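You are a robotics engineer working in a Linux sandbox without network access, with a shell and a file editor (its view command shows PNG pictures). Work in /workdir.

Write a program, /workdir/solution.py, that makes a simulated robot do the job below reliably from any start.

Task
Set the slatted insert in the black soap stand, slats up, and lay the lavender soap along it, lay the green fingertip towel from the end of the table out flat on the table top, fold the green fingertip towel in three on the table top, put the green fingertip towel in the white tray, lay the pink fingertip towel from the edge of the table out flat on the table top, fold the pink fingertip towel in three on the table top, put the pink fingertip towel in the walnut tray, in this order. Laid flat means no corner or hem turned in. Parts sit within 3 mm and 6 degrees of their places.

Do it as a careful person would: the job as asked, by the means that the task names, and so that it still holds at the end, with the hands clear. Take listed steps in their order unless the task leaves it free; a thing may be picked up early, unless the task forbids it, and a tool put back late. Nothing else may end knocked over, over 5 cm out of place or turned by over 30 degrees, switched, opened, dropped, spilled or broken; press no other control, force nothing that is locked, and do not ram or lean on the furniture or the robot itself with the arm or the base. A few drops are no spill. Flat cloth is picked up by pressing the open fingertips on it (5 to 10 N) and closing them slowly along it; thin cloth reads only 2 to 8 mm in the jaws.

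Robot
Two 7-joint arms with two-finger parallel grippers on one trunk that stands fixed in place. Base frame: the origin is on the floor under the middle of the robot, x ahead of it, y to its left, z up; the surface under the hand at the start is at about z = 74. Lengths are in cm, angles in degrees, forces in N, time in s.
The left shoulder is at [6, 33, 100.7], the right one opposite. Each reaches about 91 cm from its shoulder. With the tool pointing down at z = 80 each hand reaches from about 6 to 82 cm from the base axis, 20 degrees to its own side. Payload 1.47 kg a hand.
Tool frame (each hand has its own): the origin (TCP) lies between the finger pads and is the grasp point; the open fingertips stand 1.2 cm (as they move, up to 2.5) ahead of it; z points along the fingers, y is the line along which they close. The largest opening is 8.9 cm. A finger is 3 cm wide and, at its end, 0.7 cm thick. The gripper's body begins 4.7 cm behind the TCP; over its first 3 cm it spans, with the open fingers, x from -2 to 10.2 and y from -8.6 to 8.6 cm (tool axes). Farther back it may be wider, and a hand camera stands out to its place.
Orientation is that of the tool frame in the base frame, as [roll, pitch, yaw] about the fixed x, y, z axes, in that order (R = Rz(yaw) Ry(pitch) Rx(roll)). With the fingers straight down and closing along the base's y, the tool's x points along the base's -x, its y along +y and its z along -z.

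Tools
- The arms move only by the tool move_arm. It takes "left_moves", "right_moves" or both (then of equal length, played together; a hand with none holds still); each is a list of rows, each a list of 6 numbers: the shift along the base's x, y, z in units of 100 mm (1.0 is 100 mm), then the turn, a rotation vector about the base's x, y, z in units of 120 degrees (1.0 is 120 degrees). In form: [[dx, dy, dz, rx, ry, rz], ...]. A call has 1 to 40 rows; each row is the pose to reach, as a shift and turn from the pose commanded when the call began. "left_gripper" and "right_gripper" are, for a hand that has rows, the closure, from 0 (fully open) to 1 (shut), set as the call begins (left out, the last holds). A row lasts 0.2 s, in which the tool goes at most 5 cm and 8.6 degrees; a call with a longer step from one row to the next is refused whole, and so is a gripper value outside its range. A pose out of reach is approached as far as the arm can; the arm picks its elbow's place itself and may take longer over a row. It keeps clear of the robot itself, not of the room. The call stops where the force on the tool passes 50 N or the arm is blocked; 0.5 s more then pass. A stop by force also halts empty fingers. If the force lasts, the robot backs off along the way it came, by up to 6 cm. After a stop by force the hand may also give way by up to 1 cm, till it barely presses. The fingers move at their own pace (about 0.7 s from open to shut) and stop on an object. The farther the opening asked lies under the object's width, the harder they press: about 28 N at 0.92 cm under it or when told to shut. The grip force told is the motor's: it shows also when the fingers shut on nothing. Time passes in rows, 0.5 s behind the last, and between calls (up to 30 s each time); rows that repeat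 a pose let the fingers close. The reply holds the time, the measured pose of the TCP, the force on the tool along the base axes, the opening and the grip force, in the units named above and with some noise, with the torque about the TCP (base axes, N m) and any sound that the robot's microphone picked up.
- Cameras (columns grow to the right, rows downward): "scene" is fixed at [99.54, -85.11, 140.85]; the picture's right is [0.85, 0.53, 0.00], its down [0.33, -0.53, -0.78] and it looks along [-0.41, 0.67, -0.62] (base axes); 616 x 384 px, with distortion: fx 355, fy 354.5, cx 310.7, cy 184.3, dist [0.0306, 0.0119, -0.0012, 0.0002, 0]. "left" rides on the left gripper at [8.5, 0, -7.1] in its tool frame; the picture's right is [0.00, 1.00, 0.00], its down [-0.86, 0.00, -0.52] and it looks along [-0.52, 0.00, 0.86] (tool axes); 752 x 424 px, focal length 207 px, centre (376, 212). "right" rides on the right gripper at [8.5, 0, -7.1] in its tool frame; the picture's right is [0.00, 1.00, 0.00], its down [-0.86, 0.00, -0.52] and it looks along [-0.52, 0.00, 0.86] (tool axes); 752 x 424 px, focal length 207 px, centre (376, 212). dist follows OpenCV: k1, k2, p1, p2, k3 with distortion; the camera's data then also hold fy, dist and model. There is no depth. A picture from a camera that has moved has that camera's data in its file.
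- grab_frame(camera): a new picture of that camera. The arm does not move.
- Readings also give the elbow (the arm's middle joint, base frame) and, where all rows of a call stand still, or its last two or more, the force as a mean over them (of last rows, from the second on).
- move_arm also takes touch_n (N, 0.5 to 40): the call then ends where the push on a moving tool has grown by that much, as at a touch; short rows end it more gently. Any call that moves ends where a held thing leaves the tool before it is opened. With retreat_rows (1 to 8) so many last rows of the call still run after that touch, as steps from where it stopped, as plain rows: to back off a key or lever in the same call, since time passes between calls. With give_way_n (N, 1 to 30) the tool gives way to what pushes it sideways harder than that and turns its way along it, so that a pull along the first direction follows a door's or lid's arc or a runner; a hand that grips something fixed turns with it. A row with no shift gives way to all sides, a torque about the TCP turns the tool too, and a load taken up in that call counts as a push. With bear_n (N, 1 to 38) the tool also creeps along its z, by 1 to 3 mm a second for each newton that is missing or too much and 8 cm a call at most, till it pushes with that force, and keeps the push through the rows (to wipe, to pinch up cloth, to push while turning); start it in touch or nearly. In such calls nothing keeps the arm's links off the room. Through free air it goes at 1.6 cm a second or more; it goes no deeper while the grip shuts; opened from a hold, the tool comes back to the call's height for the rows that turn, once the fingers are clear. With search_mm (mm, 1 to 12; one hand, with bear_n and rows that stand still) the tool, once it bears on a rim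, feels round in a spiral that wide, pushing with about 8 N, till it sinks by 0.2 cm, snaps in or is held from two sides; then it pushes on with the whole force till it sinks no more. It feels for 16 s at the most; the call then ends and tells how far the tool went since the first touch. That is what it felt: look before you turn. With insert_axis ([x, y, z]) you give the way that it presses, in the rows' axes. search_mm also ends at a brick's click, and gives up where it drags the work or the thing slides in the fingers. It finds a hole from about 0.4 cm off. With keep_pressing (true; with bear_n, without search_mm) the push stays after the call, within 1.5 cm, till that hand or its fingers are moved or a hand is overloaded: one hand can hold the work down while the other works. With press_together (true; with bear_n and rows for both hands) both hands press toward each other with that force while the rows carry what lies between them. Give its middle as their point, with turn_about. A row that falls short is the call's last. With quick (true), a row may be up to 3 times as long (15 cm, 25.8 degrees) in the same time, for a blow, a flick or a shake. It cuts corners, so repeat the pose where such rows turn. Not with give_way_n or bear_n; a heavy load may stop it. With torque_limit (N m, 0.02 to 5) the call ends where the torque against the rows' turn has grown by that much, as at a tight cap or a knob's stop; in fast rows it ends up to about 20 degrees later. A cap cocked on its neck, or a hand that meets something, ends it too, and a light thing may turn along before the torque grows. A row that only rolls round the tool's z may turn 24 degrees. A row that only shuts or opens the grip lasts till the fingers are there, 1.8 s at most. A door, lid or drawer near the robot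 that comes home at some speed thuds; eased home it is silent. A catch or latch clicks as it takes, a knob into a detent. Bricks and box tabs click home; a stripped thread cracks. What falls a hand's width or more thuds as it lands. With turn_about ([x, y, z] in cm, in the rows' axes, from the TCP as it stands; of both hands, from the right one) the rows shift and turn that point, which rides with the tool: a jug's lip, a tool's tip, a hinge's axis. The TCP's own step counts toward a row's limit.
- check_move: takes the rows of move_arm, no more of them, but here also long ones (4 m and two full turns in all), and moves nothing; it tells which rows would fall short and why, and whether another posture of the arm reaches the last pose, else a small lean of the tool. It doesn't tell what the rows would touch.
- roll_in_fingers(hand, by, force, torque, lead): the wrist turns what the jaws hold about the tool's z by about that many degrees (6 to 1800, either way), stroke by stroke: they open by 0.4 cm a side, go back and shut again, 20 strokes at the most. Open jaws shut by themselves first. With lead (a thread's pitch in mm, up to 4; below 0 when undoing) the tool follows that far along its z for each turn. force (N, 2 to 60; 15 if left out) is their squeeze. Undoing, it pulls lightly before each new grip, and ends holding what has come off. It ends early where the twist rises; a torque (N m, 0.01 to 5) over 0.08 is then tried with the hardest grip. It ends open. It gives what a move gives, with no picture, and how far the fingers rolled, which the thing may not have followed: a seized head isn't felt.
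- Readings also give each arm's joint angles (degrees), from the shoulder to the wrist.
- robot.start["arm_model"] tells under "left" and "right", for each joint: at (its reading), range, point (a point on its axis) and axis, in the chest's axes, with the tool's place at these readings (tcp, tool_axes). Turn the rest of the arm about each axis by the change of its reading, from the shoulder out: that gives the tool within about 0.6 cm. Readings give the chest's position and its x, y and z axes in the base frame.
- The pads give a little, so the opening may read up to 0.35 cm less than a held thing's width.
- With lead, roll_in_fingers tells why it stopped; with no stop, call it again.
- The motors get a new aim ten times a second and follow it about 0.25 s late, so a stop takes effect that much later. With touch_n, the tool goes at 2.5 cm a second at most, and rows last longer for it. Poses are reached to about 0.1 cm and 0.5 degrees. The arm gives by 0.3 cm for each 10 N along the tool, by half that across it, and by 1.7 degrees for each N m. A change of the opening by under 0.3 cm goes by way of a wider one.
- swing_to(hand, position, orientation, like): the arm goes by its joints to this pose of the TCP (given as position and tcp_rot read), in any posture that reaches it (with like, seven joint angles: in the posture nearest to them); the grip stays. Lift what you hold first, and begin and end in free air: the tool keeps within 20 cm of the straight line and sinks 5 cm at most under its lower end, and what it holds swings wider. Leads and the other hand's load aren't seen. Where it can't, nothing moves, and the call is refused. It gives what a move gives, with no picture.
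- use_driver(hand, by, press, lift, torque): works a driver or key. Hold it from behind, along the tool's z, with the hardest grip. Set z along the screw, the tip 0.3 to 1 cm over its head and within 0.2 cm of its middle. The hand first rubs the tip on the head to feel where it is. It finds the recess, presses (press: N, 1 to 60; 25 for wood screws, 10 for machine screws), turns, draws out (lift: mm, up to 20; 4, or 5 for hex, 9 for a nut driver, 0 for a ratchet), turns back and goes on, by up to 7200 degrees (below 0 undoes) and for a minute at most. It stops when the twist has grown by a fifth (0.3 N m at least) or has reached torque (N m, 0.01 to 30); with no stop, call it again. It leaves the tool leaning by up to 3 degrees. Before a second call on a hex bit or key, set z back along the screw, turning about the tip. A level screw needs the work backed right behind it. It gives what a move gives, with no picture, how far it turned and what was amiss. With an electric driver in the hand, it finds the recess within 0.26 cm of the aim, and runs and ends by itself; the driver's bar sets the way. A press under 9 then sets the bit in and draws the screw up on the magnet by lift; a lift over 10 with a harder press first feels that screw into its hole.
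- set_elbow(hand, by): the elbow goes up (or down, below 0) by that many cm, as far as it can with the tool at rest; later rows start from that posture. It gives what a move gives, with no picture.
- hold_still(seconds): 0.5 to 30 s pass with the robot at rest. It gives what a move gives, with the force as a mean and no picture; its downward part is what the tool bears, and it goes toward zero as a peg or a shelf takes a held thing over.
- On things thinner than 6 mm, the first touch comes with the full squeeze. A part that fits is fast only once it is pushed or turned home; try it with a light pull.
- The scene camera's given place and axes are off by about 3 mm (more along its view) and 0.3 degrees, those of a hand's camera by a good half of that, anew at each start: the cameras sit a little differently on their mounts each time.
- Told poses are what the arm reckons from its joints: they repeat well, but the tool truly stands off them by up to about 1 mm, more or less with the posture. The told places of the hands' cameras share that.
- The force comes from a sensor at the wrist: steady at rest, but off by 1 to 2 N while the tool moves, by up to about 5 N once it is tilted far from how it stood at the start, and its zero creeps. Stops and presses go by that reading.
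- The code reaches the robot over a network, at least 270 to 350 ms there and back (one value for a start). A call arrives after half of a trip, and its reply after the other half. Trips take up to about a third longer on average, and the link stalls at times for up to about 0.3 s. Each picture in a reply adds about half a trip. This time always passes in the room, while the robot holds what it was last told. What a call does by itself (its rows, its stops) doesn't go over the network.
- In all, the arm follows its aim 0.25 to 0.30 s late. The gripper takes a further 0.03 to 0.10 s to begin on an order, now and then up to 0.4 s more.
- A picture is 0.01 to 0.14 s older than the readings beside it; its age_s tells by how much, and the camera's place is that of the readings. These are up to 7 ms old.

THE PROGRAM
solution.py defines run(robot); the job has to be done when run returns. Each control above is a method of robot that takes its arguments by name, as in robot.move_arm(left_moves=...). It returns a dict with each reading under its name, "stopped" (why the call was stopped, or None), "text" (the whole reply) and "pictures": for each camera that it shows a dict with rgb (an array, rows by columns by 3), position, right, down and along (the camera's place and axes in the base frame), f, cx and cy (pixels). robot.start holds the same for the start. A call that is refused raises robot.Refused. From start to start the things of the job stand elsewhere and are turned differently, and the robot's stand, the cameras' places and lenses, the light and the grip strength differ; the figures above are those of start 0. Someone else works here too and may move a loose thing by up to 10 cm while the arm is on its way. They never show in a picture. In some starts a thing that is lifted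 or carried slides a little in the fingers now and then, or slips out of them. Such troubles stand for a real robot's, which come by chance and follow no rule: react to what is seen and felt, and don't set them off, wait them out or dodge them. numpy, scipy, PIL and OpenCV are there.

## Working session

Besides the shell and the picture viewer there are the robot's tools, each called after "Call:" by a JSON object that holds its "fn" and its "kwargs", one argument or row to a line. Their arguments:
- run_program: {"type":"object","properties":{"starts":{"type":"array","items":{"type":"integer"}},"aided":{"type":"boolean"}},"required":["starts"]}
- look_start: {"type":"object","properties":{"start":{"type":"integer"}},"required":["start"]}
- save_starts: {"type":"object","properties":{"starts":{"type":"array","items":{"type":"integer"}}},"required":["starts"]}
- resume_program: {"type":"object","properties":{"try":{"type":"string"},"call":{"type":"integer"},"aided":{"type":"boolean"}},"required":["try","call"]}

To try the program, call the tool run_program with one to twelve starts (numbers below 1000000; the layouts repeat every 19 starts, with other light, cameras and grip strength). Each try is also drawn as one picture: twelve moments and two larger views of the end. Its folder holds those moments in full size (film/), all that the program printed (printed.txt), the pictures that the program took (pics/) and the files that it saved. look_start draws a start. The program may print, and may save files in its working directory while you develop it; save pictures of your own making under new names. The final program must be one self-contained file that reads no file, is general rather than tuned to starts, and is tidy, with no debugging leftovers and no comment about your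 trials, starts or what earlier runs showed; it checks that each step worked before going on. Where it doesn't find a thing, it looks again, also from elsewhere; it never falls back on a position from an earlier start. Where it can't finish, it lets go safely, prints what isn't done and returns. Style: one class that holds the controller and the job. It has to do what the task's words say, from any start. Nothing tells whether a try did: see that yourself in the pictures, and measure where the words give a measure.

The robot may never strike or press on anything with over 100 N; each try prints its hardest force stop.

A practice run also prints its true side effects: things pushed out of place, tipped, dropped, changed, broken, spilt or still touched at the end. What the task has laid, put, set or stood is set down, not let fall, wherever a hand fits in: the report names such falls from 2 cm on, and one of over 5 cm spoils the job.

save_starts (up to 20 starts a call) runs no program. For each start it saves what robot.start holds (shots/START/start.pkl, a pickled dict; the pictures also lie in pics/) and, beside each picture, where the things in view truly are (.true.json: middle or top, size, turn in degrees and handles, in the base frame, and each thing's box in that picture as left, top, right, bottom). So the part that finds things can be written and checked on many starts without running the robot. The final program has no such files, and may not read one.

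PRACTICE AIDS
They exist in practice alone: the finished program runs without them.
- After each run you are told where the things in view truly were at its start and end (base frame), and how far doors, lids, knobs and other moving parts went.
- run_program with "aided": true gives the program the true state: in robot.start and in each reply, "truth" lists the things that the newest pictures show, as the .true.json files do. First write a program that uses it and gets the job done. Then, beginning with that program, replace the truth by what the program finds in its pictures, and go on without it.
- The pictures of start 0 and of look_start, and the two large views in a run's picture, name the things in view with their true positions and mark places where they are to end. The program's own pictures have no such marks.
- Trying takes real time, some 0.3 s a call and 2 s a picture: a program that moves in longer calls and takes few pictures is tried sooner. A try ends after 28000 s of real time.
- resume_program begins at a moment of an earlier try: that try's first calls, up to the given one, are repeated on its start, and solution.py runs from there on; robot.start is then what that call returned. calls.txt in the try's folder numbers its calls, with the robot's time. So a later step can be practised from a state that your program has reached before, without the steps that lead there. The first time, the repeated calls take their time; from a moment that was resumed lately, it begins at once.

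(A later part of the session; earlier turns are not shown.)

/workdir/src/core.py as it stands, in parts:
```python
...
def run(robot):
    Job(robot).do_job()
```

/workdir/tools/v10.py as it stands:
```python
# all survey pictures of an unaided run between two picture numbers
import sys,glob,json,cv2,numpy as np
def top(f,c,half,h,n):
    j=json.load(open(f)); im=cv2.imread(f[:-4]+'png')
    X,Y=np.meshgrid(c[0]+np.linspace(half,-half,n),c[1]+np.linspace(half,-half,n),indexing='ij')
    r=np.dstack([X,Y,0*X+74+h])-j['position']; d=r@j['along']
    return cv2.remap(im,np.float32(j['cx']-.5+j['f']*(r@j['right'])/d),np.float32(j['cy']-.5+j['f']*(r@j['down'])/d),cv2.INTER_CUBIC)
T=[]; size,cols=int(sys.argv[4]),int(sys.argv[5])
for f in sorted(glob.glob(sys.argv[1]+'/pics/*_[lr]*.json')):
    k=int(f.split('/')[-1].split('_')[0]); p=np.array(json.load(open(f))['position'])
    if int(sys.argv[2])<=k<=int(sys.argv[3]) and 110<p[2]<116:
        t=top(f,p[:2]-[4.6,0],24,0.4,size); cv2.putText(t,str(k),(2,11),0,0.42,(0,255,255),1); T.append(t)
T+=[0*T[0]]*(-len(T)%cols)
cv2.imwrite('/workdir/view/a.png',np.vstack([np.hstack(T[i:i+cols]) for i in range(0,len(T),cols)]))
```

View /workdir/view/b.png

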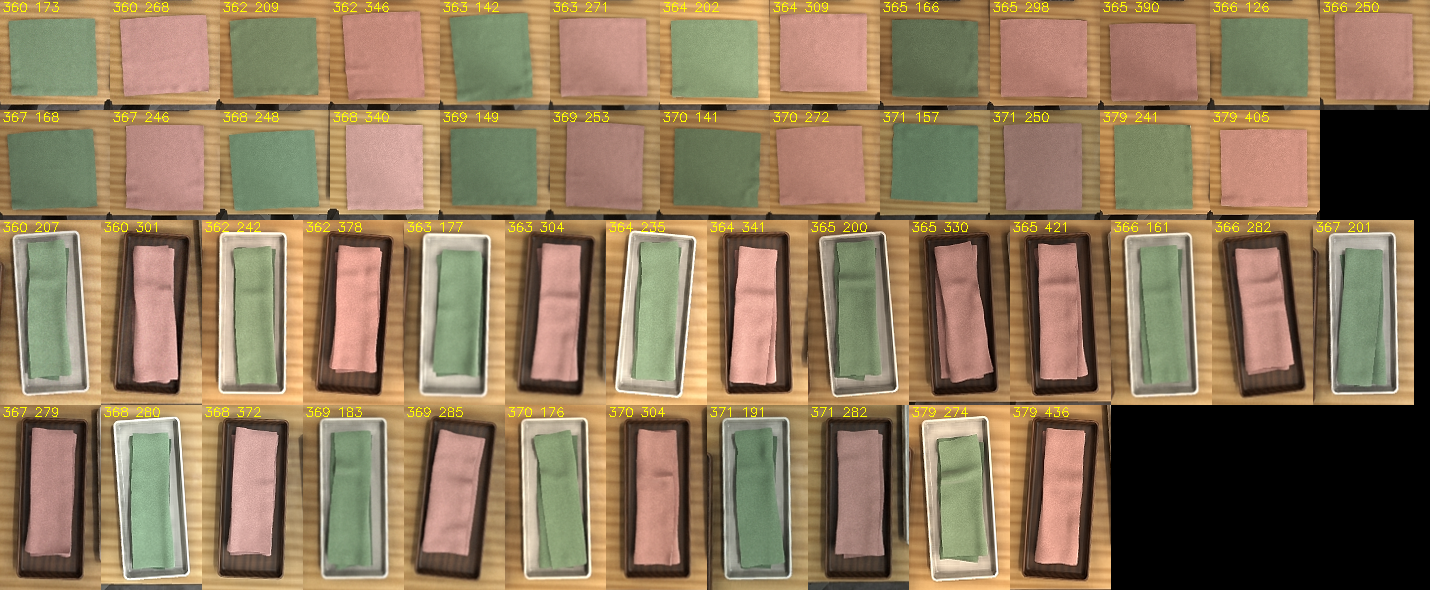

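```bash
cd /workdir && cat > tools/v11.py <<'EOF'
import subprocess,cv2,numpy as np,sys
rows=[]
for s in sys.argv[2:]:
    subprocess.run(['python3','tools/v10.py',f'runs/{sys.argv[1]}_start{s}','20','900','64','24'])
    im=cv2.imread('view/a.png'); cv2.putText(im,s,(2,58),0,0.5,(255,255,255),2); rows.append(im)
cv2.imwrite('view/b.png',np.vstack(rows))
EOF
python3 tools/v11.py 061 360 379 362 363 364 365 366 367 368 369 370 371; python3 -c "
from PIL import Image
print(Image.open('view/b.png').size)"
```

```text
(1536, 1088)
```

View /workdir/view/b.png

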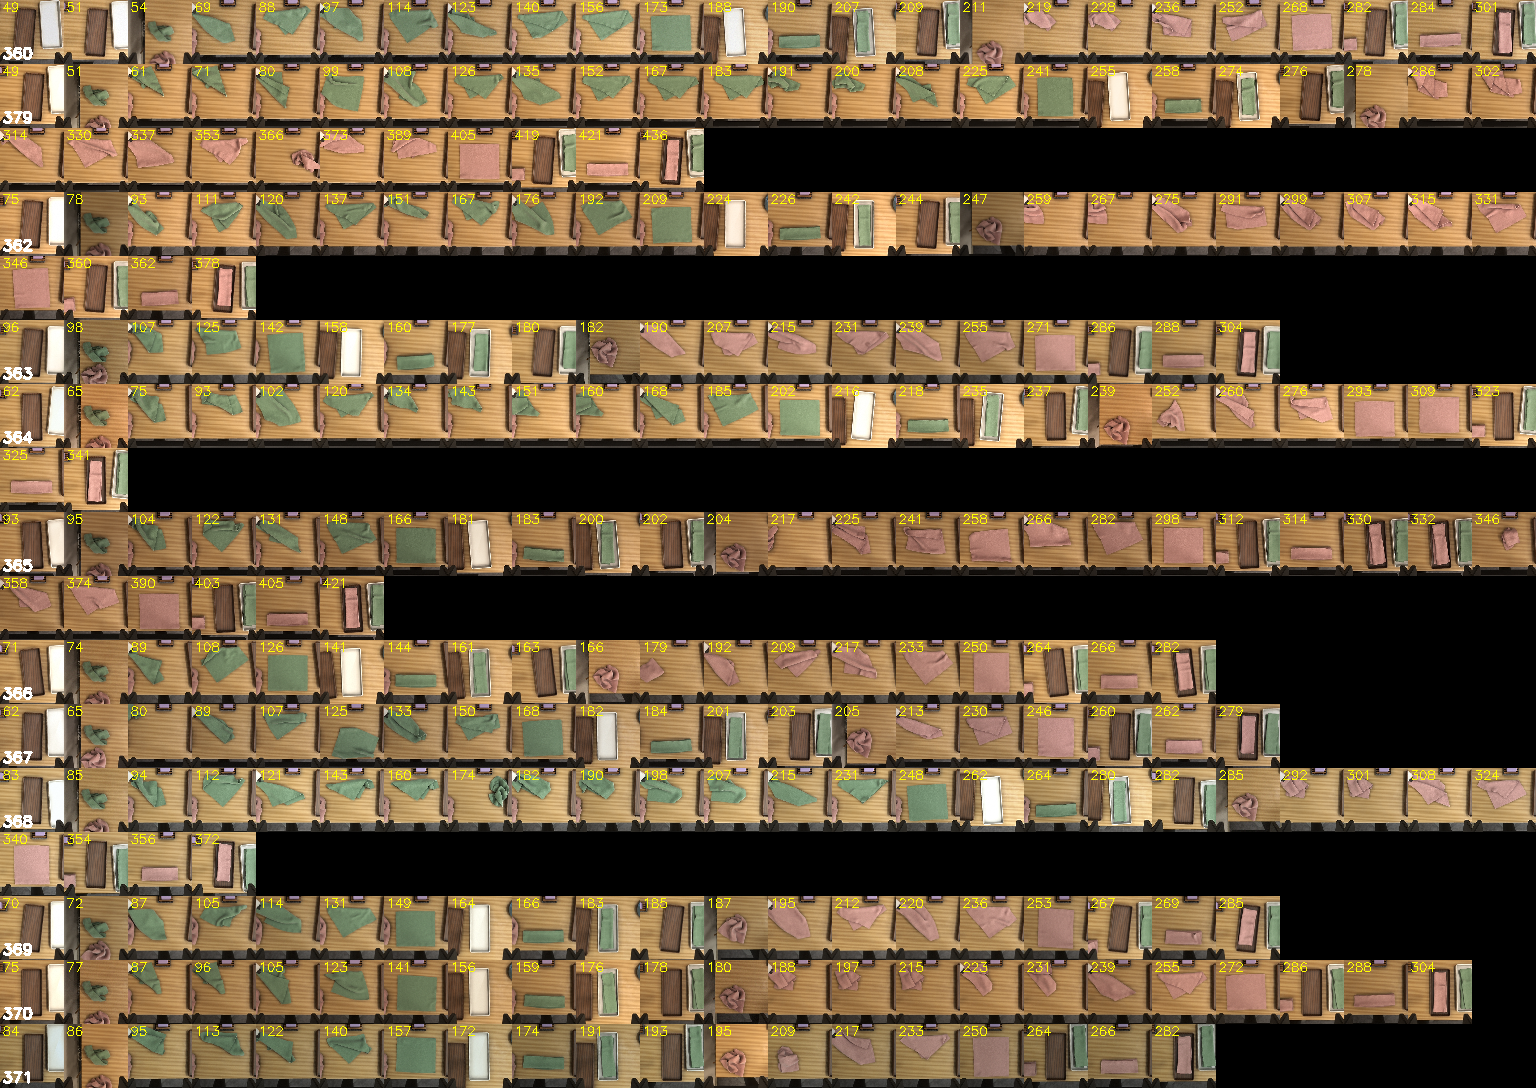

